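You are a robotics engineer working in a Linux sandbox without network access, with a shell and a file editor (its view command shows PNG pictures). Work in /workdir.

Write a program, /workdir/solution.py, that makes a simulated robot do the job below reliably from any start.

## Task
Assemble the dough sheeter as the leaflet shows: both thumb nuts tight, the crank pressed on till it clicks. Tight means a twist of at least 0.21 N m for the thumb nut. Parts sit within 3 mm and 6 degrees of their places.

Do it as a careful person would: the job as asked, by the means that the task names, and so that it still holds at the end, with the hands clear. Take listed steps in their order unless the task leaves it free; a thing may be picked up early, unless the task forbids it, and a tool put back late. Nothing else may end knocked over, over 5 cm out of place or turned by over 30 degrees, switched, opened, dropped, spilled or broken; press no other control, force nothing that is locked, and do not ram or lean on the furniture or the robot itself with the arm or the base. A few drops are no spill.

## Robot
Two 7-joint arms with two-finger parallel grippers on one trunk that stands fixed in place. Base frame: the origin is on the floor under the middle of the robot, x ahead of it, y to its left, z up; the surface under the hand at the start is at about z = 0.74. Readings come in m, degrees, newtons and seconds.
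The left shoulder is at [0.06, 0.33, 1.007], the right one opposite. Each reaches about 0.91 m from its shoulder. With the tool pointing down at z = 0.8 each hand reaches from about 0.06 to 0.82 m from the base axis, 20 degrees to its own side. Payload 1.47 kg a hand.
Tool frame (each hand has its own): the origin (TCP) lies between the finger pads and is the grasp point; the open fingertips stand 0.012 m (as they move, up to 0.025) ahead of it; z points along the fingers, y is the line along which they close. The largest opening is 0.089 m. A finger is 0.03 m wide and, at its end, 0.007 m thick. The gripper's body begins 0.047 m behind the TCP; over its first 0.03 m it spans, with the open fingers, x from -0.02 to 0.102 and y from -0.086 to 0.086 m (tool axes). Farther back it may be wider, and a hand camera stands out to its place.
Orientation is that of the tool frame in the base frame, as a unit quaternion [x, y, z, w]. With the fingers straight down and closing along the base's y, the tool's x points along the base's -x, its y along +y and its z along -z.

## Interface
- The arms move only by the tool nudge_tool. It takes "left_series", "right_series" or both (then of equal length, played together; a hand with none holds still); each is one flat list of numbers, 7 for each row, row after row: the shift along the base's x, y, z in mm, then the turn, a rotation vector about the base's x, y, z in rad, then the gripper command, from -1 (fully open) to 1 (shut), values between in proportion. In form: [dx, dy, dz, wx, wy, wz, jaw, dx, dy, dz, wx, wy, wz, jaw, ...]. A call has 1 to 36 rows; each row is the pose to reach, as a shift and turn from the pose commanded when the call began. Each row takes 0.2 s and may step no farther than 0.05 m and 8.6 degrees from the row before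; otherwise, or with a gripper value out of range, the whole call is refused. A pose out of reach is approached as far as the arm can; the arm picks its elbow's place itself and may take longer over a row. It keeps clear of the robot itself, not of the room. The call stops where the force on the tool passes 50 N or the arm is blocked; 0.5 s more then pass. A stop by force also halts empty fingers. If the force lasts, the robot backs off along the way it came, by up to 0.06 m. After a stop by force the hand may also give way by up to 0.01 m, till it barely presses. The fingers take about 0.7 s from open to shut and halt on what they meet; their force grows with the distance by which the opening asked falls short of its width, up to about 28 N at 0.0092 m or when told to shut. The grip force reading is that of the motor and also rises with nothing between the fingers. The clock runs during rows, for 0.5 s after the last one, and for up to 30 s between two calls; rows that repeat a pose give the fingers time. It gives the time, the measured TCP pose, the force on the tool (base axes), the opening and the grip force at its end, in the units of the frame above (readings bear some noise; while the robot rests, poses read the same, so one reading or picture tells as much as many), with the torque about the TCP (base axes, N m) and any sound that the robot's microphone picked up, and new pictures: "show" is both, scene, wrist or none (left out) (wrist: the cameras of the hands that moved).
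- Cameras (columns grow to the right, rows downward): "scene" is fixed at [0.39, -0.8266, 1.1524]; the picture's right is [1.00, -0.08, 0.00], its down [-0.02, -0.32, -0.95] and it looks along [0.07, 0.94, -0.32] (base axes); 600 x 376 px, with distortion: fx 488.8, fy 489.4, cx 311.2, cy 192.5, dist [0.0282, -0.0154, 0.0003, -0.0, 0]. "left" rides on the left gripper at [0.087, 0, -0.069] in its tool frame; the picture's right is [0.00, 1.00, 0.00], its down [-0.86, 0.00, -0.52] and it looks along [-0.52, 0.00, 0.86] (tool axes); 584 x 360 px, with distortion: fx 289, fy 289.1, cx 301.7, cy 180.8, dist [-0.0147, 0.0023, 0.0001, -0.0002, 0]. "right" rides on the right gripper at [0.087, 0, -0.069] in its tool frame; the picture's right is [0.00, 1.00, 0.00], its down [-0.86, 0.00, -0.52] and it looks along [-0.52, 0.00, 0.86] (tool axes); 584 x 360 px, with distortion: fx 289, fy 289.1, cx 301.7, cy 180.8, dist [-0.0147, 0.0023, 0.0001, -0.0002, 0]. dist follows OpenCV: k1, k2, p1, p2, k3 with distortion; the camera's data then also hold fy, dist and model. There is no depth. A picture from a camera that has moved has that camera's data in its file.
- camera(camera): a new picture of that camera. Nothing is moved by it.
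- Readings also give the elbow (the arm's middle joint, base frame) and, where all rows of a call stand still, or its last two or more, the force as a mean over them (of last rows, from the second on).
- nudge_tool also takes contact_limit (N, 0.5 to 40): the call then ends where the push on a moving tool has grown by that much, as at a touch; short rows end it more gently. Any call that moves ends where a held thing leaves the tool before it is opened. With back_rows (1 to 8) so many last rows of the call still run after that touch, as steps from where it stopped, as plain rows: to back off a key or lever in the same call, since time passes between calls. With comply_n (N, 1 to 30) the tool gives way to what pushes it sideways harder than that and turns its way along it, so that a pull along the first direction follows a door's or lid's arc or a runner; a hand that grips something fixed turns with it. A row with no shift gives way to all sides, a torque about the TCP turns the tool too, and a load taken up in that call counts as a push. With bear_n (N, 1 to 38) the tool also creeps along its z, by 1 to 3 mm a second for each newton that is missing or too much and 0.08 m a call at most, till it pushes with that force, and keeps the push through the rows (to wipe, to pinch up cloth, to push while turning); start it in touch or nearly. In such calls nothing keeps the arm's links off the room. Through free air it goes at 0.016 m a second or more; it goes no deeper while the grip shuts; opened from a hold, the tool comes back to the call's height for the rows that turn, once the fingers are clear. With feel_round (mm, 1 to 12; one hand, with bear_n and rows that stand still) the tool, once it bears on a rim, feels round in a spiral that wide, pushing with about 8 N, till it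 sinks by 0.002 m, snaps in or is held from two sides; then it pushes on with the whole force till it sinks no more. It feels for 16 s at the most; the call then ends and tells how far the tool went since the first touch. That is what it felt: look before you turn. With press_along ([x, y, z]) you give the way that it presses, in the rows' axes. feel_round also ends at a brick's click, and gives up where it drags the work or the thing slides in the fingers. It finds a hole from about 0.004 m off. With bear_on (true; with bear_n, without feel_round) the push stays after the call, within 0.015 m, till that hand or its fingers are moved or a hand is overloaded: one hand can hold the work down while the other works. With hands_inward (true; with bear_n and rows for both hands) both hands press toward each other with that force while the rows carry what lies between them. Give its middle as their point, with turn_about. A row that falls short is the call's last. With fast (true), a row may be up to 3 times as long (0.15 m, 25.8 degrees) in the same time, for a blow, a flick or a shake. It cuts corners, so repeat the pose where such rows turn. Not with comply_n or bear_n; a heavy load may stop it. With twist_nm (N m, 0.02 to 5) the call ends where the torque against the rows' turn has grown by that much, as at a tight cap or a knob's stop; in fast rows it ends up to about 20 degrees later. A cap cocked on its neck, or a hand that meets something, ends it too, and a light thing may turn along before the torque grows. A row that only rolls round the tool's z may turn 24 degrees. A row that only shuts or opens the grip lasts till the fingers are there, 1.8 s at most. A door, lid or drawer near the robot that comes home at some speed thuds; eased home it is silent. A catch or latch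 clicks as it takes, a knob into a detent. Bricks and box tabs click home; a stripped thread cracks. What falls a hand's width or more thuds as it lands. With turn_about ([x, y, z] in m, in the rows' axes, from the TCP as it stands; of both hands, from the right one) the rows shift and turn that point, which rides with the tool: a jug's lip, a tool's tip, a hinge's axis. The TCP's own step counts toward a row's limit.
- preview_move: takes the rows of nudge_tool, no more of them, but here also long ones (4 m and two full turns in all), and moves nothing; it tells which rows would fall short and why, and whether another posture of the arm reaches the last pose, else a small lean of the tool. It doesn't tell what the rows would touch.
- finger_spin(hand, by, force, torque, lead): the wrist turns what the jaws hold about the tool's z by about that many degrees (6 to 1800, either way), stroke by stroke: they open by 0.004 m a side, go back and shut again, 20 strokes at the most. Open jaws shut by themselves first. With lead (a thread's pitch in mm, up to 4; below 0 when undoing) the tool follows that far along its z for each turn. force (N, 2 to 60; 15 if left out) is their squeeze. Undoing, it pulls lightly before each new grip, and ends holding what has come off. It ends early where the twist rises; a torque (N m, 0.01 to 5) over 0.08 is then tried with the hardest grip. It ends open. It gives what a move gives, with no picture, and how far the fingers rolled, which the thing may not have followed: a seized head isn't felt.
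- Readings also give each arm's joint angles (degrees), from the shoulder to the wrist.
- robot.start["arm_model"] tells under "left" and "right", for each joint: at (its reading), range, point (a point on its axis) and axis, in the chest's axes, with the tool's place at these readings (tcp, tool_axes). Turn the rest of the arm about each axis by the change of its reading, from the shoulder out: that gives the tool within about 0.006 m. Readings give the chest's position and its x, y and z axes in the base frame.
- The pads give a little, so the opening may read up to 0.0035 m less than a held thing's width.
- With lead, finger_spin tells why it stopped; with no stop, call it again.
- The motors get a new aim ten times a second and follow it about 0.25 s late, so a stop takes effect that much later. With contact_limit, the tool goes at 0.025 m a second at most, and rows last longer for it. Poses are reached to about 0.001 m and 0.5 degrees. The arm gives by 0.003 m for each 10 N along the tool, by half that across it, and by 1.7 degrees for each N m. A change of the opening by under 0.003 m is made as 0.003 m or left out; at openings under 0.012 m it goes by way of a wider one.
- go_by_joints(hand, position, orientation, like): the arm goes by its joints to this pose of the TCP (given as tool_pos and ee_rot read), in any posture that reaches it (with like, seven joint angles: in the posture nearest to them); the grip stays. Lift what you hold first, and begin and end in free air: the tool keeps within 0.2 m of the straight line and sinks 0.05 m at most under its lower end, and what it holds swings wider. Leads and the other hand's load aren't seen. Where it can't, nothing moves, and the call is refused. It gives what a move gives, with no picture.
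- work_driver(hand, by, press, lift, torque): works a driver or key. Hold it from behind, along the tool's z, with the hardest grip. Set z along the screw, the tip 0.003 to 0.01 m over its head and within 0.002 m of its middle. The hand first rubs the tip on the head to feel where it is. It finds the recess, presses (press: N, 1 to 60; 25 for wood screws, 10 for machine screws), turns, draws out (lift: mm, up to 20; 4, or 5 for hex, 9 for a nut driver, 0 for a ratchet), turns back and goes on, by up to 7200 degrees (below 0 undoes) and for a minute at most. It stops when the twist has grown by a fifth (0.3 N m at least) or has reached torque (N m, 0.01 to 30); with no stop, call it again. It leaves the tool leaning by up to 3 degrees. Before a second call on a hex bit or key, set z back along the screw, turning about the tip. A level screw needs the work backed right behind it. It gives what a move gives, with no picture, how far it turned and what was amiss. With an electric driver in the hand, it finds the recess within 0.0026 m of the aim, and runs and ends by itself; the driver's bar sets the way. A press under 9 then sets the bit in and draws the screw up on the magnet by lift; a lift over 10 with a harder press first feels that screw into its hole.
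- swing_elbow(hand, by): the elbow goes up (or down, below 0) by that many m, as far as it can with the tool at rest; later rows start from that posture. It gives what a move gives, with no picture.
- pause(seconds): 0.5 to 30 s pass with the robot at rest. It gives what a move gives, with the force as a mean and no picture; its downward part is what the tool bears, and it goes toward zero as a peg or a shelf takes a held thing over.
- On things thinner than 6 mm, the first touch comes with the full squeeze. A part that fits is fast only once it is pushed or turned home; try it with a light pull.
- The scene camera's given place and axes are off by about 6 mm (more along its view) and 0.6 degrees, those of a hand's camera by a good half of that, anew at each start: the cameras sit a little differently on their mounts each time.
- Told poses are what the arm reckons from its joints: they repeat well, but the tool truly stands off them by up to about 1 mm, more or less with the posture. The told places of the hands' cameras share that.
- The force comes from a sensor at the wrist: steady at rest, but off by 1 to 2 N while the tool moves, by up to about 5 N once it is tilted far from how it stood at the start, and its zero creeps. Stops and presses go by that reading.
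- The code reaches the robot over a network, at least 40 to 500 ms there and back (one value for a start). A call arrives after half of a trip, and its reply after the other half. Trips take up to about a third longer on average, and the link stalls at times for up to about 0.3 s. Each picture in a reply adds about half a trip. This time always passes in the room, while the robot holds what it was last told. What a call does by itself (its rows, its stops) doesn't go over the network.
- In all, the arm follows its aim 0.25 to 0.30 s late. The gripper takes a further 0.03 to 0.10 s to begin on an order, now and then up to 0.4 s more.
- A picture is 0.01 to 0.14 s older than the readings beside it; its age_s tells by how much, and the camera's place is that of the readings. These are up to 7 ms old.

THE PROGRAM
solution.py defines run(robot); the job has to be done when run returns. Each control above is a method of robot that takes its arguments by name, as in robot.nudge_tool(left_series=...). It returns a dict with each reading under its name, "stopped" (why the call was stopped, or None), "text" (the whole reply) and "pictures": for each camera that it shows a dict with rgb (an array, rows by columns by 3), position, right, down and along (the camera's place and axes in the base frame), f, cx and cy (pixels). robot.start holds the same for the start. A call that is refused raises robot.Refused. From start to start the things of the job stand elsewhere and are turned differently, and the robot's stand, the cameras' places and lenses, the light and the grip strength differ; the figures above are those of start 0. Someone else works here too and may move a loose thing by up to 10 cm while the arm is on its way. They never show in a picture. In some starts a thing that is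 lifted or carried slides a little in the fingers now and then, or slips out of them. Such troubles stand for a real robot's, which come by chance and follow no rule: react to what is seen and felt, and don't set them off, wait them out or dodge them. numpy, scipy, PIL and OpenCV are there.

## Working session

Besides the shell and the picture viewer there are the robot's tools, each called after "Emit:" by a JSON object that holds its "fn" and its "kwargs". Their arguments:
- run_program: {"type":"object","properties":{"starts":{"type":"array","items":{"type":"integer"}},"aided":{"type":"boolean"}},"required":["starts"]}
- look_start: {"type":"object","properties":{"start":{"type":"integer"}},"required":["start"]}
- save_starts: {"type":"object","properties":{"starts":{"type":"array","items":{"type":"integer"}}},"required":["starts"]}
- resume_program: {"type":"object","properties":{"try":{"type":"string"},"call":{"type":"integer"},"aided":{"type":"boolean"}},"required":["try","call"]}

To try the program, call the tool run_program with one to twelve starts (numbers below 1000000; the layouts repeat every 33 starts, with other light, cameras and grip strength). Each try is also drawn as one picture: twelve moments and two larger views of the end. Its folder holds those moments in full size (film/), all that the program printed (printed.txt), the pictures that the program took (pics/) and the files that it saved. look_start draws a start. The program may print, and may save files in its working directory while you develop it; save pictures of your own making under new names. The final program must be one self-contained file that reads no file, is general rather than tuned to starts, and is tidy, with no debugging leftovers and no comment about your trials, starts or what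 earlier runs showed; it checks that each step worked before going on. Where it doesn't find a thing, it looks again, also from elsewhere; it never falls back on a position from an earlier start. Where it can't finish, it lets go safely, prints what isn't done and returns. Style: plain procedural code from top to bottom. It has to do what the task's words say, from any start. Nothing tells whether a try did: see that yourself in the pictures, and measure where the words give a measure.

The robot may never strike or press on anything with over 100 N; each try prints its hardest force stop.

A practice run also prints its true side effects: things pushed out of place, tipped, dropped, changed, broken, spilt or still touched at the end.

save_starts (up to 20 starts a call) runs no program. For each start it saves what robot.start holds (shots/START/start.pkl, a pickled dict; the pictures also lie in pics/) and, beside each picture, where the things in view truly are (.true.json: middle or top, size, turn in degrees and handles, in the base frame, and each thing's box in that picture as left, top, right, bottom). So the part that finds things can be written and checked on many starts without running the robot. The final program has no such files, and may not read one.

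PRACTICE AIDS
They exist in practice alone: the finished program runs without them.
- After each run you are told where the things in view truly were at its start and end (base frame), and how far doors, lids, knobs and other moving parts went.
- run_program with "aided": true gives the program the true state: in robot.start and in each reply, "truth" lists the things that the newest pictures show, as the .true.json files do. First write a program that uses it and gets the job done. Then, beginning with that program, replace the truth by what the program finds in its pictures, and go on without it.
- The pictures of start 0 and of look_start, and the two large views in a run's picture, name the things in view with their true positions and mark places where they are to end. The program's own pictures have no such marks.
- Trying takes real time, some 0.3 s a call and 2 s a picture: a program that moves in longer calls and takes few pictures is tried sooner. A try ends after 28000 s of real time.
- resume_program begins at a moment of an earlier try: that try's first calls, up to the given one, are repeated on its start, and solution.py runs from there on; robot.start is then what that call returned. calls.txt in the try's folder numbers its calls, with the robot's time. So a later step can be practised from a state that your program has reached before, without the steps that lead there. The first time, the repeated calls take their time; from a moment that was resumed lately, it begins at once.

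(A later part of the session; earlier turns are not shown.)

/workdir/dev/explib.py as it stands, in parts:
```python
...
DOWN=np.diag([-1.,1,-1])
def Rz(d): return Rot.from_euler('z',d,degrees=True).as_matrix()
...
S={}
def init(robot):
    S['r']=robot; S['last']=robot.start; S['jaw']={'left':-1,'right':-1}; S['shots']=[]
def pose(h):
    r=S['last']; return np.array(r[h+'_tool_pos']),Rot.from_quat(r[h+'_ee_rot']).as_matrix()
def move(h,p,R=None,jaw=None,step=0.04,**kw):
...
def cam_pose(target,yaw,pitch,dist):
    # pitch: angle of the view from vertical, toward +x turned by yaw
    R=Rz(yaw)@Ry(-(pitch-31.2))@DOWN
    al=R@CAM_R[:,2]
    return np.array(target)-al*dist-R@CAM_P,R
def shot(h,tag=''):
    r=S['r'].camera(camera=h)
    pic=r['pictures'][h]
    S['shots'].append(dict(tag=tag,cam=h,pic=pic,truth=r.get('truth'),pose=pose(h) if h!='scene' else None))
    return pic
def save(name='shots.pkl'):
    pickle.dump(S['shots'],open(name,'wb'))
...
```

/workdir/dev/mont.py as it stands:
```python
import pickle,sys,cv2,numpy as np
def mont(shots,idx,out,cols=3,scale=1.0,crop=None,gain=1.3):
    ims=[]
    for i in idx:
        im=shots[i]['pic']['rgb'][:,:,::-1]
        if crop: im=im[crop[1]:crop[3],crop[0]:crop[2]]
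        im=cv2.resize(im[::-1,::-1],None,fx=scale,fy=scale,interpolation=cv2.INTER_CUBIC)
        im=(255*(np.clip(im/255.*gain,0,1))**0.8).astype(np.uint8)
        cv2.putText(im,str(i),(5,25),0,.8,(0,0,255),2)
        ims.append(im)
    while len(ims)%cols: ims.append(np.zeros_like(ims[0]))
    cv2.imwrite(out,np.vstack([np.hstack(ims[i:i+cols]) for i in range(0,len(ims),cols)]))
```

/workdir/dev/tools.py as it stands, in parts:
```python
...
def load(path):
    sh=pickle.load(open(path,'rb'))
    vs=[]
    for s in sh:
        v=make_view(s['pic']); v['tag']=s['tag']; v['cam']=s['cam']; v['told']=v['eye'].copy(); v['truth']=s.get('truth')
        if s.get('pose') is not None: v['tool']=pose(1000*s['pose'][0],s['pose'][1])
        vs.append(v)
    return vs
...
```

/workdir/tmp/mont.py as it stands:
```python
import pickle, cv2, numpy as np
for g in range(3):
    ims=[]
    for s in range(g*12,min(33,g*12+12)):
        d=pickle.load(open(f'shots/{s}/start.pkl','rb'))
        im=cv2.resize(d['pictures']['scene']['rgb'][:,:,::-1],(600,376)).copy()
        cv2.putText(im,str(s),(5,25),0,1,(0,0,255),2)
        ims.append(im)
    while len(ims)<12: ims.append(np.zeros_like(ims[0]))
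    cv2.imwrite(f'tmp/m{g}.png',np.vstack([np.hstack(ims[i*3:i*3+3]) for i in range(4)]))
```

View /workdir/tmp/l.png

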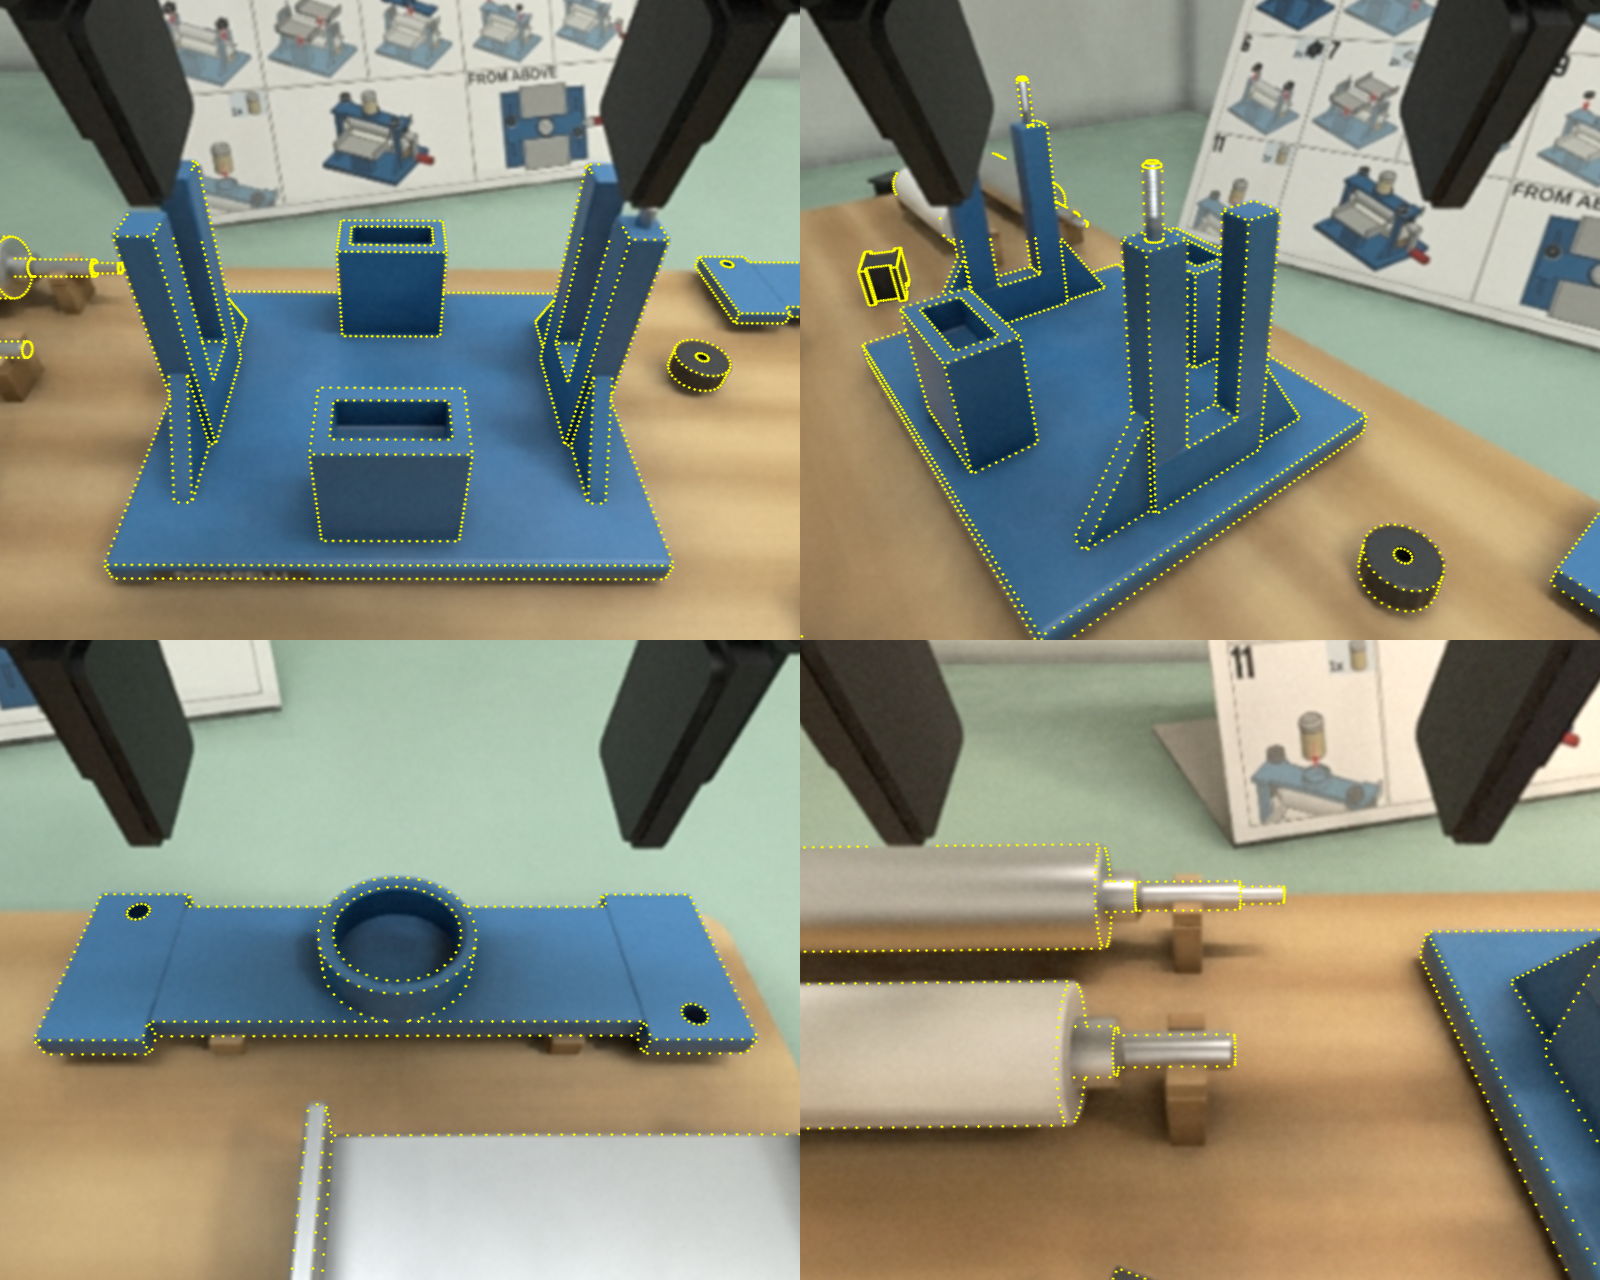

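```bash
cd /workdir; cat > dev/e3.py <<'E'
def show(tag,r,h):
    S['last']=r
    print(tag,r['t'],r[h+'_tool_pos'],r[h+'_ee_rot'],r[h+'_grip_width'],r[h+'_gripper_force'],r[h+'_force'],r[h+'_joint angles'],r['stopped'])
def still(h,n=3,jaw=None):
    if jaw is not None: S['jaw'][h]=jaw
    r=S['r'].nudge_tool(**{h+'_series':[0,0,0,0,0,0,S['jaw'][h]]*n}); show('still',r,h); return r
def run(robot):
    init(robot)
    show('start',robot.start,'right')
    r=robot.nudge_tool(right_series=[0,-40,0,0,0,0,-1,0,-80,0,0,0,0,-1,0,-120,0,0,0,0,-1]); show('a',r,'right')
    print(r['text'])
    for i in range(3): still('right',1)
    r=robot.nudge_tool(right_series=[0,40,0,0,0,0,-1,0,80,0,0,0,0,-1,0,120,0,0,0,0,-1]+[0,120,0,0,0,0,-1]*2); show('b',r,'right')
    for i in range(2): still('right',1)
    r=robot.nudge_tool(right_series=[0.3,0,0,0,0,0,-1]*2); show('c',r,'right')
    r=robot.nudge_tool(right_series=[0,0.5,0,0,0,0,-1]*2); show('d',r,'right')
    r=robot.pause(seconds=0.5); show('pause',r,'right')
    q=Rot.from_matrix(Rz(180)@DOWN).as_quat().tolist()
    r=robot.go_by_joints(hand='right',position=[0.45,-0.1,1.05],orientation=q,like=[30,0,0,90,0,90,30]); show('gbj',r,'right'); print(r['text'])
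    for i in range(2): still('right',1)
    q=Rot.from_matrix(Rz(-90)@DOWN).as_quat().tolist()
    r=robot.go_by_joints(hand='left',position=[0.45,0.3,1.05],orientation=q,like=[0,0,0,90,0,90,90]); show('gbj',r,'left')
    still('left',2)
    for j in (-1,-0.6,-0.2,0.2,0.5,0.8,1):
        still('left',3,j); shot('left','own%.4f'%S['last']['left_grip_width'])
    still('left',3,-1)
    # right hand in front of the left camera
    move('right',[0.45,0.0,1.0]); still('right',2)
    p,R=cam_pose([0.45,0.0,1.07],-90,85,0.27); move('left',p,R); still('left',2)
    for j in (-1,0.5):
        still('right',3,j); shot('left','side'); S['shots'][-1]['other']=pose('right'); S['shots'][-1]['w']=S['last']['right_grip_width']
    move('right',[0.45,0.0,1.0],Rz(-270)@DOWN); still('right',2)
    for j in (-1,0,0.5,1):
        still('right',3,j); shot('left','front'); S['shots'][-1]['other']=pose('right'); S['shots'][-1]['w']=S['last']['right_grip_width']
    move('right',[0.45,-0.05,1.0],Rz(-130)@DOWN); still('right',2,0.5)
    shot('left','obl'); S['shots'][-1]['other']=pose('right'); S['shots'][-1]['w']=S['last']['right_grip_width']
    shot('scene','sc'); S['shots'][-1]['other']=pose('right'); S['shots'][-1]['w']=S['last']['right_grip_width']
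    save()
E
cat dev/explib.py dev/e3.py > solution.py
```

```text
(no output)
```

Emit:
{"fn": "run_program", "kwargs": {"starts": [0]}}

```text
start 0: the program ran to its end; ended at 58 s after 52 calls; force stops 0; side effects: none; picture: runs/005_start0/film.png
truly, at the start (base frame, m): bottom bearing middle [0.298, 0.392, 0.761], turned -162.0 degrees; bottom bearing middle [0.295, 0.235, 0.761], turned 139.0 degrees; middle bearing middle [0.28, 0.297, 0.772], turned -145.0 degrees; middle bearing middle [0.229, 0.395, 0.76], turned 164.0 degrees; top bearing middle [0.376, 0.273, 0.765], turned -20.0 degrees; top bearing middle [0.447, 0.526, 0.751], turned 122.0 degrees; white roller middle [0.444, 0.36, 0.779], turned 0.0 degrees; steel roller middle [0.514, 0.349, 0.779], turned 0.0 degrees; feed plate middle [0.425, -0.26, 0.772], turned -90.0 degrees; feed plate middle [0.32, -0.26, 0.772], turned -90.0 degrees; top bridge middle [0.518, -0.22, 0.77], turned -90.0 degrees; flour duster middle [0.267, 0.01, 0.78], turned -123.0 degrees; thumb nut middle [0.452, -0.083, 0.76], turned -100.0 degrees; thumb nut middle [0.233, 0.106, 0.751], turned 110.0 degrees; crank handle middle [0.303, -0.105, 0.763], turned 0.0 degrees; sheeter frame middle [0.425, 0.08, 0.825], turned -90.0 degrees
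truly, at the end (base frame, m): bottom bearing middle [0.298, 0.392, 0.761], turned -162.0 degrees; bottom bearing middle [0.295, 0.235, 0.761], turned 139.0 degrees; middle bearing middle [0.28, 0.297, 0.772], turned -145.0 degrees; middle bearing middle [0.229, 0.395, 0.76], turned 164.0 degrees; top bearing middle [0.376, 0.273, 0.765], turned -20.0 degrees; white roller middle [0.444, 0.36, 0.779], turned 0.0 degrees; steel roller middle [0.514, 0.349, 0.779], turned 0.0 degrees; feed plate middle [0.425, -0.26, 0.772], turned -90.0 degrees; feed plate middle [0.32, -0.26, 0.772], turned -90.0 degrees; top bridge middle [0.518, -0.22, 0.77], turned -90.0 degrees; flour duster middle [0.267, 0.01, 0.78], turned -123.0 degrees; thumb nut middle [0.452, -0.083, 0.76], turned -100.0 degrees; thumb nut middle [0.233, 0.106, 0.751], turned 110.0 degrees; crank handle middle [0.303, -0.105, 0.763], turned 0.0 degrees; sheeter frame middle [0.425, 0.08, 0.825], turned -90.0 degrees; sheeter board middle [0.4, 0.08, 0.76], turned -90.0 degrees
ill 27.4 [0.4498, 0.2995, 1.0499] [0.707, 0.707, 0.0, -0.001] 0.0221 0.0 [0.0, 0.0, 0.1] [-2.9, -17.1, 6.3, 120.7, 1.9, 76.4, 92.8] None
still 28.9 [0.4498, 0.2995, 1.0499] [0.707, 0.707, 0.0, -0.001] 0.008 0.1 [0.0, -0.1, 0.1] [-2.9, -17.1, 6.3, 120.7, 1.9, 76.4, 92.8] None
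still 30.4 [0.4498, 0.2995, 1.0499] [0.707, 0.707, 0.0, -0.001] 0.0 22.8 [0.0, 0.0, 0.1] [-2.9, -17.1, 6.3, 120.7, 1.9, 76.4, 92.8] None
still 32.4 [0.4498, 0.3002, 1.0499] [0.707, 0.707, 0.0, -0.001] 0.089 0.0 [0.0, -0.1, 0.1] [-2.9, -17.1, 6.3, 120.7, 1.9, 76.4, 92.7] None
move right [0.45 0.   1.  ] err [-0.6  0.3 -0.6] 0.16 None [-0.2, -0.1, 0.3] [26.7, 7.1, 14.5, 103.3, -2.1, 70.1, 41.9] 0.089 33.5
still 34.5 [0.4493, -0.0002, 0.9998] [1.0, 0.0, 0.001, 0.002] 0.089 0.1 [-0.3, -0.1, 0.3] [26.7, 6.9, 14.5, 103.5, -2.0, 69.9, 41.8] None
move left [0.45   0.1619 1.123 ] err [ 0.5 -0.7  0.4] 0.15 None [-0.3, 0.3, -0.1] [3.0, -16.7, -5.5, 122.5, 53.0, 82.1, 76.0] 0.089 36.5
still 37.5 [0.4504, 0.1613, 1.1232] [0.631, 0.63, -0.32, 0.321] 0.089 0.1 [-0.3, 0.1, 0.0] [3.0, -16.7, -5.5, 122.6, 53.0, 82.1, 75.9] None
still 38.8 [0.4491, -0.0001, 0.9999] [1.0, 0.0, 0.001, 0.002] 0.089 0.0 [-0.1, -0.1, 0.4] [26.6, 6.9, 14.5, 103.5, -2.0, 69.9, 41.8] None
still 40.7 [0.4491, -0.0001, 0.9999] [1.0, 0.0, 0.001, 0.002] 0.0218 0.1 [-0.1, -0.2, 0.3] [26.6, 6.9, 14.5, 103.5, -2.0, 69.9, 41.8] None
move right [0.45 0.   1.  ] err [ 0.7 -0.3 -0.3] 0.26 None [-0.1, 0.2, 0.2] [30.5, 6.7, 10.3, 103.6, -1.4, 69.5, 131.2] 0.0218 43.8
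still 44.8 [0.4507, -0.0003, 0.9996] [0.708, -0.706, 0.001, -0.002] 0.0218 0.0 [0.0, 0.1, 0.3] [30.5, 6.7, 10.3, 103.6, -1.4, 69.5, 131.0] None
still 46.6 [0.4507, -0.0003, 0.9996] [0.708, -0.706, 0.001, -0.002] 0.089 0.1 [-0.1, 0.0, 0.4] [30.5, 6.7, 10.3, 103.6, -1.4, 69.5, 131.0] None
still 48.3 [0.4507, -0.0003, 0.9996] [0.708, -0.706, 0.001, -0.002] 0.0451 0.1 [0.0, 0.1, 0.3] [30.5, 6.7, 10.3, 103.6, -1.4, 69.5, 131.0] None
still 50.0 [0.4507, -0.0003, 0.9996] [0.708, -0.706, 0.001, -0.002] 0.0221 0.0 [0.0, 0.2, 0.2] [30.5, 6.7, 10.3, 103.6, -1.4, 69.5, 131.0] None
still 51.6 [0.4507, -0.0003, 0.9996] [0.708, -0.706, 0.001, -0.002] 0.0 21.8 [-0.1, 0.2, 0.2] [30.5, 6.7, 10.3, 103.6, -1.4, 69.5, 131.0] None
move right [ 0.45 -0.05  1.  ] err [-0.4 -0.4  0.5] 0.27 None [0.0, 0.2, 0.3] [23.2, 0.8, 12.4, 110.4, 0.1, 68.8, -14.3] 0.0 56.0
still 57.4 [0.4496, -0.0505, 1.0005] [0.907, 0.422, -0.001, -0.002] 0.0221 0.1 [-0.1, 0.1, 0.4] [23.3, 0.8, 12.4, 110.4, 0.1, 68.8, -14.3] None
```

```bash
cd /workdir; head -42 runs/005_start0/printed.txt | cut -c1-170 | grep -v "^left_\|^chest"; python3 - <<'E'
import sys; sys.path.insert(0,'dev')
from mont import *
s=pickle.load(open('runs/005_start0/shots.pkl','rb'))
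print([(i,x['tag']) for i,x in enumerate(s)])
mont(s,[0,2,5,7,8,9,11,12,13],'tmp/l.png',cols=3,scale=1.0,gain=1.7)
E
```

```text
start 0.0 [0.4625, -0.0241, 1.0983] [0.0, 1.0, 0.0, 0.0] 0.089 0.2 [0.0, 0.0, 0.0] [26.5, 6.0, 11.6, 88.4, -1.2, 85.7, -141.9] None
a 2.0 [0.4627, -0.144, 1.0979] [0.0, 1.0, 0.0, 0.0] 0.089 0.0 [-0.1, 0.2, 0.1] [19.4, -6.6, 5.0, 102.7, 0.6, 83.9, -155.7] None
t: 2.0
right_tool_pos: [0.4627, -0.144, 1.0979]
right_ee_rot: [0.0, 1.0, 0.0, 0.0]
right_force: [-0.1, 0.2, 0.1]
right_ft_torque: [-0.02, -0.01, -0.01]
right_grip_width: 0.089
right_gripper_force: 0.0
right_joint angles: [19.4, -6.6, 5.0, 102.7, 0.6, 83.9, -155.7]
right_elbow: [0.0759, -0.32, 1.3038]
right joints allow a turn about the tool's z of: [330.0, -20.0]
still 2.8 [0.4627, -0.144, 1.0979] [0.0, 1.0, 0.0, 0.0] 0.089 0.1 [0.0, 0.1, 0.2] [19.4, -6.6, 5.0, 102.7, 0.6, 83.9, -155.7] None
still 3.6 [0.4627, -0.144, 1.0979] [0.0, 1.0, 0.0, 0.0] 0.089 0.0 [0.0, 0.0, 0.1] [19.4, -6.6, 5.0, 102.7, 0.6, 83.9, -155.7] None
still 4.4 [0.4627, -0.144, 1.0979] [0.0, 1.0, 0.0, 0.0] 0.089 0.1 [0.0, 0.1, 0.2] [19.4, -6.6, 5.0, 102.7, 0.6, 83.9, -155.7] None
b 6.0 [0.4628, -0.0232, 1.0983] [0.0, 1.0, 0.0, 0.0] 0.089 0.1 [0.1, -0.1, 0.3] [25.9, 6.2, 12.4, 88.2, -1.3, 85.8, -141.8] None
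still 6.8 [0.4627, -0.023, 1.0984] [0.0, 1.0, 0.0, 0.0] 0.089 0.1 [0.1, -0.1, 0.2] [25.9, 6.2, 12.4, 88.2, -1.3, 85.8, -141.7] None
still 7.6 [0.4627, -0.023, 1.0983] [0.0, 1.0, 0.0, 0.0] 0.089 0.0 [0.0, -0.2, 0.1] [25.9, 6.2, 12.4, 88.2, -1.3, 85.8, -141.7] None
c 8.6 [0.4627, -0.023, 1.0983] [0.0, 1.0, 0.0, 0.0] 0.089 0.1 [0.0, -0.2, 0.2] [25.9, 6.2, 12.4, 88.2, -1.3, 85.8, -141.7] None
d 9.6 [0.4627, -0.023, 1.0983] [0.0, 1.0, 0.0, 0.0] 0.089 0.1 [0.0, -0.2, 0.4] [25.9, 6.2, 12.4, 88.2, -1.3, 85.8, -141.7] None
pause 10.7 [0.4627, -0.023, 1.0983] [0.0, 1.0, 0.0, 0.0] 0.089 0.1 [0.2, -0.2, 0.2] [25.9, 6.2, 12.4, 88.2, -1.3, 85.8, -141.7] None
gbj 14.8 [0.4504, -0.099, 1.0502] [1.0, -0.001, 0.001, 0.002] 0.089 0.1 [0.1, 0.1, 0.3] [21.4, -5.1, 8.9, 108.8, 0.6, 76.2, 30.2] None
t: 14.8
right_tool_pos: [0.4504, -0.099, 1.0502]
[(0, 'own0.0890'), (1, 'own0.0707'), (2, 'own0.0528'), (3, 'own0.0358'), (4, 'own0.0221'), (5, 'own0.0080'), (6, 'own0.0000'), (7, 'side'), (8, 'side'), (9, 'front'), (10, 'front'), (11, 'front'), (12, 'front'), (13, 'obl'), (14, 'sc')]
```

View /workdir/tmp/l.png

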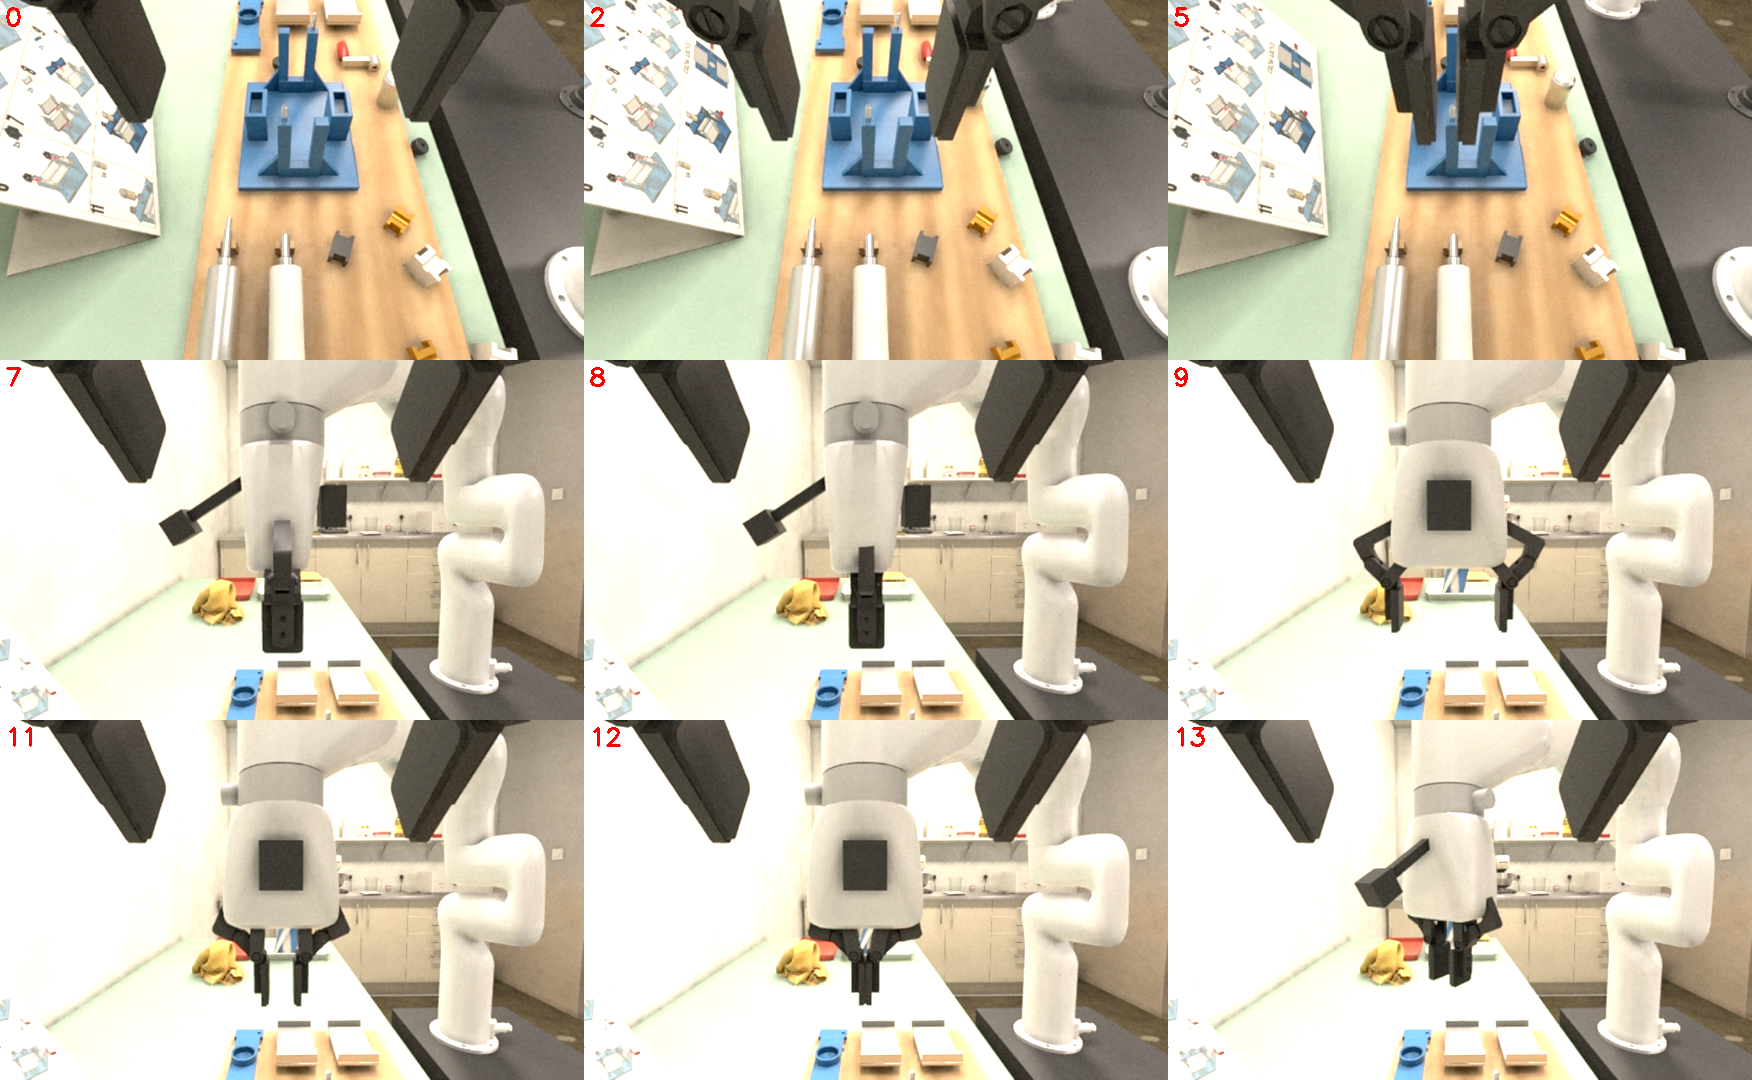

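```bash
cd /workdir; cat > dev/e4.py <<'E'
def run(robot):
    init(robot)
    h='right'
    move(h,[0.45,-0.1,1.0])
    p0,R0=pose(h); cum=np.zeros(3)
    def go(tag,rows,**kw):
        nonlocal cum
        pa,Ra=pose(h)
        ser=[]
        for d in rows: ser+=[float(x) for x in d]+[0,0,0,-1]
        r=robot.nudge_tool(right_series=ser,**kw); S['last']=r
        cum=cum+rows[-1]
        p,R=pose(h)
        print(f"{tag:8s} t {r['t']:.1f} cmd {np.round(rows[-1],1)} step-err {np.round((p-pa)*1000-rows[-1],1)} cum-err {np.round((p-p0)*1000-cum,1)} rot {np.degrees(Rot.from_matrix(R@DOWN.T).as_rotvec()).round(2)}",r['stopped'])
    for s in (0.3,0.3,0.3,0.3,0.3,0.3,-0.5,-0.5,-0.5,-0.5,1,1,-1,-1,2,2,-2,-2): go('x',[[s,0,0]])
    for s in (0.3,0.3,0.3,0.3,-0.5,-0.5,-0.5,1,-1,2,-2): go('y',[[0,s,0]]*2)
    for s in (-5,-5,5,5,-20,20,-20,20): go('z',[[0,0,s]])
    for s in (-20,20,-20,20): go('zslow',[[0,0,s*k/10] for k in range(1,11)])
    for s in (-20,20,-20,20): go('zcl',[[0,0,s]],contact_limit=4)
    for s in (-20,20,-20,20): go('zhold',[[0,0,s]]*5)
    for k in range(4): go('loop',[[3,3,0],[0,0,0],[0,0,0]])
    for k in range(4): go('loopz',[[0,0,3],[0.4,0,0],[0.4,0,0]])
E
cat dev/explib.py dev/e4.py > solution.py
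```

```text
(no output)
```

Emit:
{"fn": "run_program", "kwargs": {"starts": [0,1], "aided": true}}

```text
start 0: the program ran to its end; ended at 66 s after 58 calls; force stops 0; side effects: none; picture: runs/006_start0/film.png
truly, at the start (base frame, m): bottom bearing middle [0.298, 0.392, 0.761], turned -162.0 degrees; bottom bearing middle [0.295, 0.235, 0.761], turned 139.0 degrees; middle bearing middle [0.28, 0.297, 0.772], turned -145.0 degrees; middle bearing middle [0.229, 0.395, 0.76], turned 164.0 degrees; top bearing middle [0.376, 0.273, 0.765], turned -20.0 degrees; top bearing middle [0.447, 0.526, 0.751], turned 122.0 degrees; white roller middle [0.444, 0.36, 0.779], turned 0.0 degrees; steel roller middle [0.514, 0.349, 0.779], turned 0.0 degrees; feed plate middle [0.425, -0.26, 0.772], turned -90.0 degrees; feed plate middle [0.32, -0.26, 0.772], turned -90.0 degrees; top bridge middle [0.518, -0.22, 0.77], turned -90.0 degrees; flour duster middle [0.267, 0.01, 0.78], turned -123.0 degrees; thumb nut middle [0.452, -0.083, 0.76], turned -100.0 degrees; thumb nut middle [0.233, 0.106, 0.751], turned 110.0 degrees; crank handle middle [0.303, -0.105, 0.763], turned 0.0 degrees; sheeter frame middle [0.425, 0.08, 0.825], turned -90.0 degrees
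truly, at the end (base frame, m): bottom bearing middle [0.298, 0.392, 0.761], turned -162.0 degrees; bottom bearing middle [0.295, 0.235, 0.761], turned 139.0 degrees; middle bearing middle [0.28, 0.297, 0.772], turned -145.0 degrees; middle bearing middle [0.229, 0.395, 0.76], turned 164.0 degrees; top bearing middle [0.376, 0.273, 0.765], turned -20.0 degrees; top bearing middle [0.447, 0.526, 0.751], turned 122.0 degrees; white roller middle [0.444, 0.36, 0.779], turned 0.0 degrees; steel roller middle [0.514, 0.349, 0.779], turned 0.0 degrees; feed plate middle [0.425, -0.26, 0.772], turned -90.0 degrees; feed plate middle [0.32, -0.26, 0.772], turned -90.0 degrees; top bridge middle [0.518, -0.22, 0.77], turned -90.0 degrees; flour duster middle [0.267, 0.01, 0.78], turned -123.0 degrees; thumb nut middle [0.452, -0.083, 0.76], turned -100.0 degrees; thumb nut middle [0.233, 0.106, 0.751], turned 110.0 degrees; crank handle middle [0.303, -0.105, 0.763], turned 0.0 degrees; sheeter frame middle [0.425, 0.08, 0.825], turned -90.0 degrees
    t 31.0 cmd [  0   0 -20] step-err [-0.3  0.7 -0.1] cum-err [-0.2  0.2 -0.8] rot [0.   0.   0.11] None
z        t 32.0 cmd [ 0  0 20] step-err [ 0.3 -0.5  0.7] cum-err [ 0.1 -0.3 -0.1] rot [ 0.   -0.11  0.  ] None
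z        t 32.8 cmd [  0   0 -20] step-err [0.2 0.7 0.2] cum-err [0.3 0.4 0.1] rot [0.   0.   0.11] None
z        t 33.6 cmd [ 0  0 20] step-err [ 0.  -0.2 -0.3] cum-err [ 0.3  0.2 -0.2] rot [ 0.   -0.11  0.  ] None
zslow    t 36.2 cmd [  0.   0. -20.] step-err [-0.3 -0.1 -0.3] cum-err [-0.   0.1 -0.5] rot [0. 0. 0.] None
zslow    t 38.8 cmd [ 0.  0. 20.] step-err [-0.3 -0.1  0.2] cum-err [-0.3  0.  -0.3] rot [0. 0. 0.] None
zslow    t 41.4 cmd [  0.   0. -20.] step-err [0.3 0.2 0.1] cum-err [-0.   0.2 -0.2] rot [0. 0. 0.] None
zslow    t 44.0 cmd [ 0.  0. 20.] step-err [-0.2 -0.2 -0.6] cum-err [-0.2  0.  -0.8] rot [0. 0. 0.] None
zcl      t 45.4 cmd [  0   0 -20] step-err [0.  0.2 0.7] cum-err [-0.2  0.2 -0.1] rot [0. 0. 0.] None
zcl      t 46.8 cmd [ 0  0 20] step-err [ 0.6 -0.2  0.2] cum-err [0.4 0.  0.1] rot [ 0.   -0.11  0.  ] None
zcl      t 48.2 cmd [  0   0 -20] step-err [-0.7  0.2 -0.2] cum-err [-0.3  0.2 -0.1] rot [0. 0. 0.] None
zcl      t 49.6 cmd [ 0  0 20] step-err [ 0.2 -0.3 -0.1] cum-err [-0.1 -0.1 -0.2] rot [ 0.   -0.11  0.  ] None
zhold    t 51.2 cmd [  0   0 -20] step-err [ 0.2  0.3 -0. ] cum-err [ 0.1  0.2 -0.2] rot [0. 0. 0.] None
zhold    t 52.9 cmd [ 0  0 20] step-err [-0.5 -0.2 -0.4] cum-err [-0.4  0.  -0.6] rot [0. 0. 0.] None
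zhold    t 54.5 cmd [  0   0 -20] step-err [0.2 0.  0.2] cum-err [-0.2  0.  -0.4] rot [0. 0. 0.] None
zhold    t 56.1 cmd [ 0  0 20] step-err [ 0.5 -0.3  0.1] cum-err [ 0.3 -0.3 -0.3] rot [0. 0. 0.] None
loop     t 57.3 cmd [0 0 0] step-err [ 0.2  0.1 -0.2] cum-err [ 0.5 -0.2 -0.5] rot [0. 0. 0.] None
loop     t 58.5 cmd [0 0 0] step-err [-0.2  0.  -0.1] cum-err [ 0.3 -0.2 -0.6] rot [0. 0. 0.] None
loop     t 59.7 cmd [0 0 0] step-err [-0.5  0.3  0. ] cum-err [-0.2  0.1 -0.6] rot [0. 0. 0.] None
loop     t 60.9 cmd [0 0 0] step-err [0.4 0.  0.7] cum-err [0.2 0.1 0.1] rot [0. 0. 0.] None
loopz    t 62.1 cmd [0.4 0.  0. ] step-err [-0.6  0.   0. ] cum-err [-0.4  0.1  0.1] rot [0. 0. 0.] None
loopz    t 63.3 cmd [0.4 0.  0. ] step-err [ 0.7 -0.1  0.1] cum-err [0.3 0.  0.2] rot [0. 0. 0.] None
loopz    t 64.5 cmd [0.4 0.  0. ] step-err [-0.6  0.  -1. ] cum-err [-0.3  0.  -0.8] rot [0. 0. 0.] None
loopz    t 65.7 cmd [0.4 0.  0. ] step-err [ 0.6 -0.1  0.5] cum-err [ 0.3 -0.1 -0.3] rot [0. 0. 0.] None

start 1: the program ran to its end; ended at 78 s after 58 calls; force stops 0; side effects: none; picture: runs/006_start1/film.png
truly, at the start (base frame, m): bottom bearing middle [0.287, 0.181, 0.761], turned 3.0 degrees; bottom bearing middle [0.291, 0.43, 0.761], turned 139.0 degrees; middle bearing middle [0.224, 0.297, 0.757], turned -83.0 degrees; middle bearing middle [0.405, 0.176, 0.772], turned -103.0 degrees; top bearing middle [0.574, 0.255, 0.753], turned 176.0 degrees; top bearing middle [0.253, 0.346, 0.765], turned 0.0 degrees; white roller middle [0.444, 0.31, 0.779], turned 0.0 degrees; steel roller middle [0.514, 0.299, 0.779], turned 0.0 degrees; feed plate middle [0.419, -0.375, 0.771], turned 88.0 degrees; feed plate middle [0.32, -0.31, 0.772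], turned -90.0 degrees; top bridge middle [0.518, -0.27, 0.77], turned -90.0 degrees; flour duster middle [0.273, -0.014, 0.78], turned 61.0 degrees; thumb nut middle [0.338, 0.236, 0.76], turned -106.0 degrees; thumb nut middle [0.308, 0.058, 0.76], turned -143.0 degrees; crank handle middle [0.303, -0.155, 0.763], turned 0.0 degrees; leaflet middle [0.737, -0.077, 0.873], turned -91.0 degrees
truly, at the end (base frame, m): bottom bearing middle [0.287, 0.181, 0.761], turned 3.0 degrees; bottom bearing middle [0.291, 0.43, 0.761], turned 139.0 degrees; middle bearing middle [0.224, 0.297, 0.757], turned -83.0 degrees; middle bearing middle [0.405, 0.176, 0.772], turned -103.0 degrees; top bearing middle [0.574, 0.255, 0.753], turned 176.0 degrees; top bearing middle [0.253, 0.346, 0.765], turned 0.0 degrees; white roller middle [0.444, 0.31, 0.779], turned 0.0 degrees; steel roller middle [0.514, 0.299, 0.779], turned 0.0 degrees; feed plate middle [0.419, -0.375, 0.771], turned 88.0 degrees; feed plate middle [0.32, -0.31, 0.772], turned -90.0 degrees; top bridge middle [0.518, -0.27, 0.77], turned -90.0 degrees; flour duster middle [0.273, -0.014, 0.78], turned 61.0 degrees; thumb nut middle [0.338, 0.236, 0.76], turned -106.0 degrees; thumb nut middle [0.308, 0.058, 0.76], turned -143.0 degrees; crank handle middle [0.303, -0.155, 0.763], turned 0.0 degrees; sheeter frame middle [0.425, 0.03, 0.825], turned -90.0 degrees
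[-0.5  0.5  0.5] rot [0. 0. 0.] None
z        t 40.3 cmd [  0   0 -20] step-err [-0.6  0.6 -0.2] cum-err [-1.1  1.1  0.3] rot [-0.11  0.    0.  ] None
z        t 41.3 cmd [ 0  0 20] step-err [ 0.4 -1.  -0.5] cum-err [-0.7  0.1 -0.2] rot [ 0.    0.   -0.11] None
zslow    t 44.1 cmd [  0.   0. -20.] step-err [0.3 0.3 0.2] cum-err [-0.4  0.4 -0. ] rot [ 0.    0.   -0.11] None
zslow    t 46.9 cmd [ 0.  0. 20.] step-err [-0.1 -0.1  0. ] cum-err [-0.5  0.3  0. ] rot [ 0.    0.   -0.11] None
zslow    t 49.7 cmd [  0.   0. -20.] step-err [0.1 0.3 0.2] cum-err [-0.4  0.6  0.2] rot [-0.11  0.   -0.11] None
zslow    t 52.5 cmd [ 0.  0. 20.] step-err [-0.3 -0.4  0.3] cum-err [-0.7  0.2  0.5] rot [ 0.    0.   -0.11] None
zcl      t 54.2 cmd [  0   0 -20] step-err [ 0.1  0.3 -0.1] cum-err [-0.6  0.5  0.4] rot [-0.11  0.    0.  ] None
zcl      t 55.8 cmd [ 0  0 20] step-err [-0.1 -0.1  0.1] cum-err [-0.7  0.4  0.5] rot [ 0.    0.   -0.11] None
zcl      t 57.4 cmd [  0   0 -20] step-err [ 0.3 -0.2 -0.8] cum-err [-0.4  0.2 -0.3] rot [-0.11  0.    0.  ] None
zcl      t 59.0 cmd [ 0  0 20] step-err [-0.7 -0.1  0.8] cum-err [-1.1  0.1  0.5] rot [ 0.    0.   -0.11] None
zhold    t 60.8 cmd [  0   0 -20] step-err [0.4 0.5 0. ] cum-err [-0.7  0.6  0.5] rot [ 0.    0.   -0.11] None
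zhold    t 62.6 cmd [ 0  0 20] step-err [-0.2 -0.2 -0.5] cum-err [-0.9  0.4  0. ] rot [ 0.    0.   -0.11] None
zhold    t 64.5 cmd [  0   0 -20] step-err [ 0.2 -0.2  0.6] cum-err [-0.7  0.2  0.6] rot [ 0.    0.   -0.11] None
zhold    t 66.3 cmd [ 0  0 20] step-err [-0.3  0.   0.1] cum-err [-1.   0.2  0.7] rot [ 0.    0.   -0.11] None
loop     t 67.7 cmd [0 0 0] step-err [ 0.3  0.3 -1.1] cum-err [-0.7  0.5 -0.4] rot [ 0.    0.   -0.11] None
loop     t 69.1 cmd [0 0 0] step-err [ 0.  -0.4  0.3] cum-err [-0.7  0.1 -0.1] rot [ 0.    0.   -0.11] None
loop     t 70.6 cmd [0 0 0] step-err [0.3 0.2 0.3] cum-err [-0.4  0.3  0.2] rot [ 0.    0.   -0.11] None
loop     t 72.0 cmd [0 0 0] step-err [-0.1  0.2  0.2] cum-err [-0.5  0.5  0.4] rot [ 0.    0.   -0.11] None
loopz    t 73.4 cmd [0.4 0.  0. ] step-err [-0.5  0.  -0.4] cum-err [-1.   0.5  0. ] rot [-0.11  0.   -0.11] None
loopz    t 74.8 cmd [0.4 0.  0. ] step-err [ 0.6 -0.1  0.1] cum-err [-0.4  0.4  0.1] rot [-0.11  0.   -0.11] None
loopz    t 76.2 cmd [0.4 0.  0. ] step-err [-0.2  0.2  0.2] cum-err [-0.6  0.6  0.3] rot [-0.11  0.   -0.11] None
loopz    t 77.6 cmd [0.4 0.  0. ] step-err [ 0.3 -0.6 -0.3] cum-err [-0.3 -0.   0. ] rot [ 0.    0.   -0.11] None
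```

```bash
cd /workdir; ls -lt --time-style=full-iso runs/*/printed.txt runs/*/solution.py| head -4; cat runs/006_start0/printed.txt
```

```text
-rw-r--r-- 1 agent agent  6483 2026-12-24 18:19:41.906571489 +0000 runs/006_start1/printed.txt
-rw-r--r-- 1 agent agent  6017 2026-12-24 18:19:35.523700338 +0000 runs/006_start0/printed.txt
-rw-r--r-- 1 agent agent  3661 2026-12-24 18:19:00.135438036 +0000 runs/006_start0/solution.py
-rw-r--r-- 1 agent agent  3661 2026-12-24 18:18:59.861549637 +0000 runs/006_start1/solution.py
move right [ 0.45 -0.1   1.  ] err [0.  0.  0.2] 0.16 None [-0.2, -0.1, -0.2] [22.3, -4.5, 8.0, 116.4, 0.7, 67.9, -150.1] 0.089 1.4
x        t 2.2 cmd [0.3 0.  0. ] step-err [-0.3  0.2 -0.3] cum-err [-0.3  0.2 -0.3] rot [0. 0. 0.] None
x        t 3.0 cmd [0.3 0.  0. ] step-err [0.7 0.  0. ] cum-err [ 0.4  0.2 -0.3] rot [0. 0. 0.] None
x        t 3.8 cmd [0.3 0.  0. ] step-err [-0.4  0.1  0. ] cum-err [ 0.   0.3 -0.3] rot [0. 0. 0.] None
x        t 4.6 cmd [0.3 0.  0. ] step-err [-0.2  0.   0. ] cum-err [-0.2  0.3 -0.3] rot [0. 0. 0.] None
x        t 5.4 cmd [0.3 0.  0. ] step-err [-0.4  0.   0. ] cum-err [-0.6  0.3 -0.3] rot [0. 0. 0.] None
x        t 6.2 cmd [0.3 0.  0. ] step-err [ 0.8 -0.1 -0.2] cum-err [ 0.2  0.2 -0.5] rot [0. 0. 0.] None
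x        t 7.0 cmd [-0.5  0.   0. ] step-err [0.4 0.  0.1] cum-err [ 0.6  0.2 -0.4] rot [0. 0. 0.] None
x        t 7.8 cmd [-0.5  0.   0. ] step-err [-0.5 -0.1  0. ] cum-err [ 0.1  0.1 -0.4] rot [0. 0. 0.] None
x        t 8.6 cmd [-0.5  0.   0. ] step-err [ 0.6  0.  -0.1] cum-err [ 0.7  0.1 -0.5] rot [0. 0. 0.] None
x        t 9.4 cmd [-0.5  0.   0. ] step-err [-0.7  0.1  0.1] cum-err [-0.   0.2 -0.4] rot [0. 0. 0.] None
x        t 10.2 cmd [1 0 0] step-err [0.2 0.  0. ] cum-err [ 0.2  0.2 -0.4] rot [0. 0. 0.] None
x        t 11.1 cmd [1 0 0] step-err [ 0.1 -0.2  0.1] cum-err [ 0.3  0.  -0.3] rot [0. 0. 0.] None
x        t 11.8 cmd [-1  0  0] step-err [-0.3  0.3 -0.1] cum-err [-0.   0.3 -0.4] rot [0. 0. 0.] None
x        t 12.6 cmd [-1  0  0] step-err [-0.  -0.1  0.2] cum-err [-0.   0.2 -0.2] rot [0. 0. 0.] None
x        t 13.4 cmd [2 0 0] step-err [ 0.3 -0.2 -0.3] cum-err [ 0.3  0.  -0.5] rot [0. 0. 0.] None
x        t 14.2 cmd [2 0 0] step-err [ 0.2 -0.1  0.2] cum-err [ 0.5 -0.1 -0.3] rot [0. 0. 0.] None
x        t 15.1 cmd [-2  0  0] step-err [-0.4  0.  -0.1] cum-err [ 0.1 -0.1 -0.4] rot [0. 0. 0.] None
x        t 15.8 cmd [-2  0  0] step-err [0.1 0.3 0. ] cum-err [ 0.2  0.2 -0.4] rot [0.   0.   0.11] None
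y        t 16.8 cmd [0.  0.3 0. ] step-err [ 0.1 -0.4 -0.1] cum-err [ 0.3 -0.2 -0.5] rot [0. 0. 0.] None
y        t 17.8 cmd [0.  0.3 0. ] step-err [ 0.  -0.3  0. ] cum-err [ 0.3 -0.5 -0.5] rot [0. 0. 0.] None
y        t 18.8 cmd [0.  0.3 0. ] step-err [ 0.2  0.8 -0.1] cum-err [ 0.5  0.3 -0.6] rot [0. 0. 0.] None
y        t 19.8 cmd [0.  0.3 0. ] step-err [ 0.  -0.4  0. ] cum-err [ 0.5 -0.1 -0.6] rot [0. 0. 0.] None
y        t 20.9 cmd [ 0.  -0.5  0. ] step-err [0.  0.5 0. ] cum-err [ 0.5  0.4 -0.6] rot [0. 0. 0.] None
y        t 21.9 cmd [ 0.  -0.5  0. ] step-err [-0.1 -0.4  0.1] cum-err [ 0.4  0.  -0.5] rot [0. 0. 0.] None
y        t 22.9 cmd [ 0.  -0.5  0. ] step-err [0.  0.6 0. ] cum-err [ 0.4  0.6 -0.5] rot [0. 0. 0.] None
y        t 23.9 cmd [0 1 0] step-err [ 0. -1.  0.] cum-err [ 0.4 -0.4 -0.5] rot [0. 0. 0.] None
y        t 24.9 cmd [ 0 -1  0] step-err [0. 1. 0.] cum-err [ 0.4  0.6 -0.5] rot [0. 0. 0.] None
y        t 25.9 cmd [0 2 0] step-err [-0.1 -0.9  0.2] cum-err [ 0.3 -0.3 -0.3] rot [0. 0. 0.] None
y        t 26.9 cmd [ 0 -2  0] step-err [ 0.   0.1 -0.1] cum-err [ 0.3 -0.2 -0.4] rot [0. 0. 0.] None
z        t 27.7 cmd [ 0  0 -5] step-err [-0.2 -0.2 -0.3] cum-err [ 0.1 -0.4 -0.7] rot [0. 0. 0.] None
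z        t 28.5 cmd [ 0  0 -5] step-err [0.4 0.1 0.4] cum-err [ 0.5 -0.3 -0.3] rot [0. 0. 0.] None
z        t 29.3 cmd [0 0 5] step-err [-0.2 -0.1  0.2] cum-err [ 0.3 -0.4 -0.1] rot [0. 0. 0.] None
z        t 30.1 cmd [0 0 5] step-err [-0.2 -0.1 -0.6] cum-err [ 0.1 -0.5 -0.7] rot [0. 0. 0.] None
z        t 31.0 cmd [  0   0 -20] step-err [-0.3  0.7 -0.1] cum-err [-0.2  0.2 -0.8] rot [0.   0.   0.11] None
z        t 32.0 cmd [ 0  0 20] step-err [ 0.3 -0.5  0.7] cum-err [ 0.1 -0.3 -0.1] rot [ 0.   -0.11  0.  ] None
z        t 32.8 cmd [  0   0 -20] step-err [0.2 0.7 0.2] cum-err [0.3 0.4 0.1] rot [0.   0.   0.11] None
z        t 33.6 cmd [ 0  0 20] step-err [ 0.  -0.2 -0.3] cum-err [ 0.3  0.2 -0.2] rot [ 0.   -0.11  0.  ] None
zslow    t 36.2 cmd [  0.   0. -20.] step-err [-0.3 -0.1 -0.3] cum-err [-0.   0.1 -0.5] rot [0. 0. 0.] None
zslow    t 38.8 cmd [ 0.  0. 20.] step-err [-0.3 -0.1  0.2] cum-err [-0.3  0.  -0.3] rot [0. 0. 0.] None
zslow    t 41.4 cmd [  0.   0. -20.] step-err [0.3 0.2 0.1] cum-err [-0.   0.2 -0.2] rot [0. 0. 0.] None
zslow    t 44.0 cmd [ 0.  0. 20.] step-err [-0.2 -0.2 -0.6] cum-err [-0.2  0.  -0.8] rot [0. 0. 0.] None
zcl      t 45.4 cmd [  0   0 -20] step-err [0.  0.2 0.7] cum-err [-0.2  0.2 -0.1] rot [0. 0. 0.] None
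zcl      t 46.8 cmd [ 0  0 20] step-err [ 0.6 -0.2  0.2] cum-err [0.4 0.  0.1] rot [ 0.   -0.11  0.  ] None
zcl      t 48.2 cmd [  0   0 -20] step-err [-0.7  0.2 -0.2] cum-err [-0.3  0.2 -0.1] rot [0. 0. 0.] None
zcl      t 49.6 cmd [ 0  0 20] step-err [ 0.2 -0.3 -0.1] cum-err [-0.1 -0.1 -0.2] rot [ 0.   -0.11  0.  ] None
zhold    t 51.2 cmd [  0   0 -20] step-err [ 0.2  0.3 -0. ] cum-err [ 0.1  0.2 -0.2] rot [0. 0. 0.] None
zhold    t 52.9 cmd [ 0  0 20] step-err [-0.5 -0.2 -0.4] cum-err [-0.4  0.  -0.6] rot [0. 0. 0.] None
zhold    t 54.5 cmd [  0   0 -20] step-err [0.2 0.  0.2] cum-err [-0.2  0.  -0.4] rot [0. 0. 0.] None
zhold    t 56.1 cmd [ 0  0 20] step-err [ 0.5 -0.3  0.1] cum-err [ 0.3 -0.3 -0.3] rot [0. 0. 0.] None
loop     t 57.3 cmd [0 0 0] step-err [ 0.2  0.1 -0.2] cum-err [ 0.5 -0.2 -0.5] rot [0. 0. 0.] None
loop     t 58.5 cmd [0 0 0] step-err [-0.2  0.  -0.1] cum-err [ 0.3 -0.2 -0.6] rot [0. 0. 0.] None
loop     t 59.7 cmd [0 0 0] step-err [-0.5  0.3  0. ] cum-err [-0.2  0.1 -0.6] rot [0. 0. 0.] None
loop     t 60.9 cmd [0 0 0] step-err [0.4 0.  0.7] cum-err [0.2 0.1 0.1] rot [0. 0. 0.] None
loopz    t 62.1 cmd [0.4 0.  0. ] step-err [-0.6  0.   0. ] cum-err [-0.4  0.1  0.1] rot [0. 0. 0.] None
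loopz    t 63.3 cmd [0.4 0.  0. ] step-err [ 0.7 -0.1  0.1] cum-err [0.3 0.  0.2] rot [0. 0. 0.] None
loopz    t 64.5 cmd [0.4 0.  0. ] step-err [-0.6  0.  -1. ] cum-err [-0.3  0.  -0.8] rot [0. 0. 0.] None
loopz    t 65.7 cmd [0.4 0.  0. ] step-err [ 0.6 -0.1  0.5] cum-err [ 0.3 -0.1 -0.3] rot [0. 0. 0.] None
```

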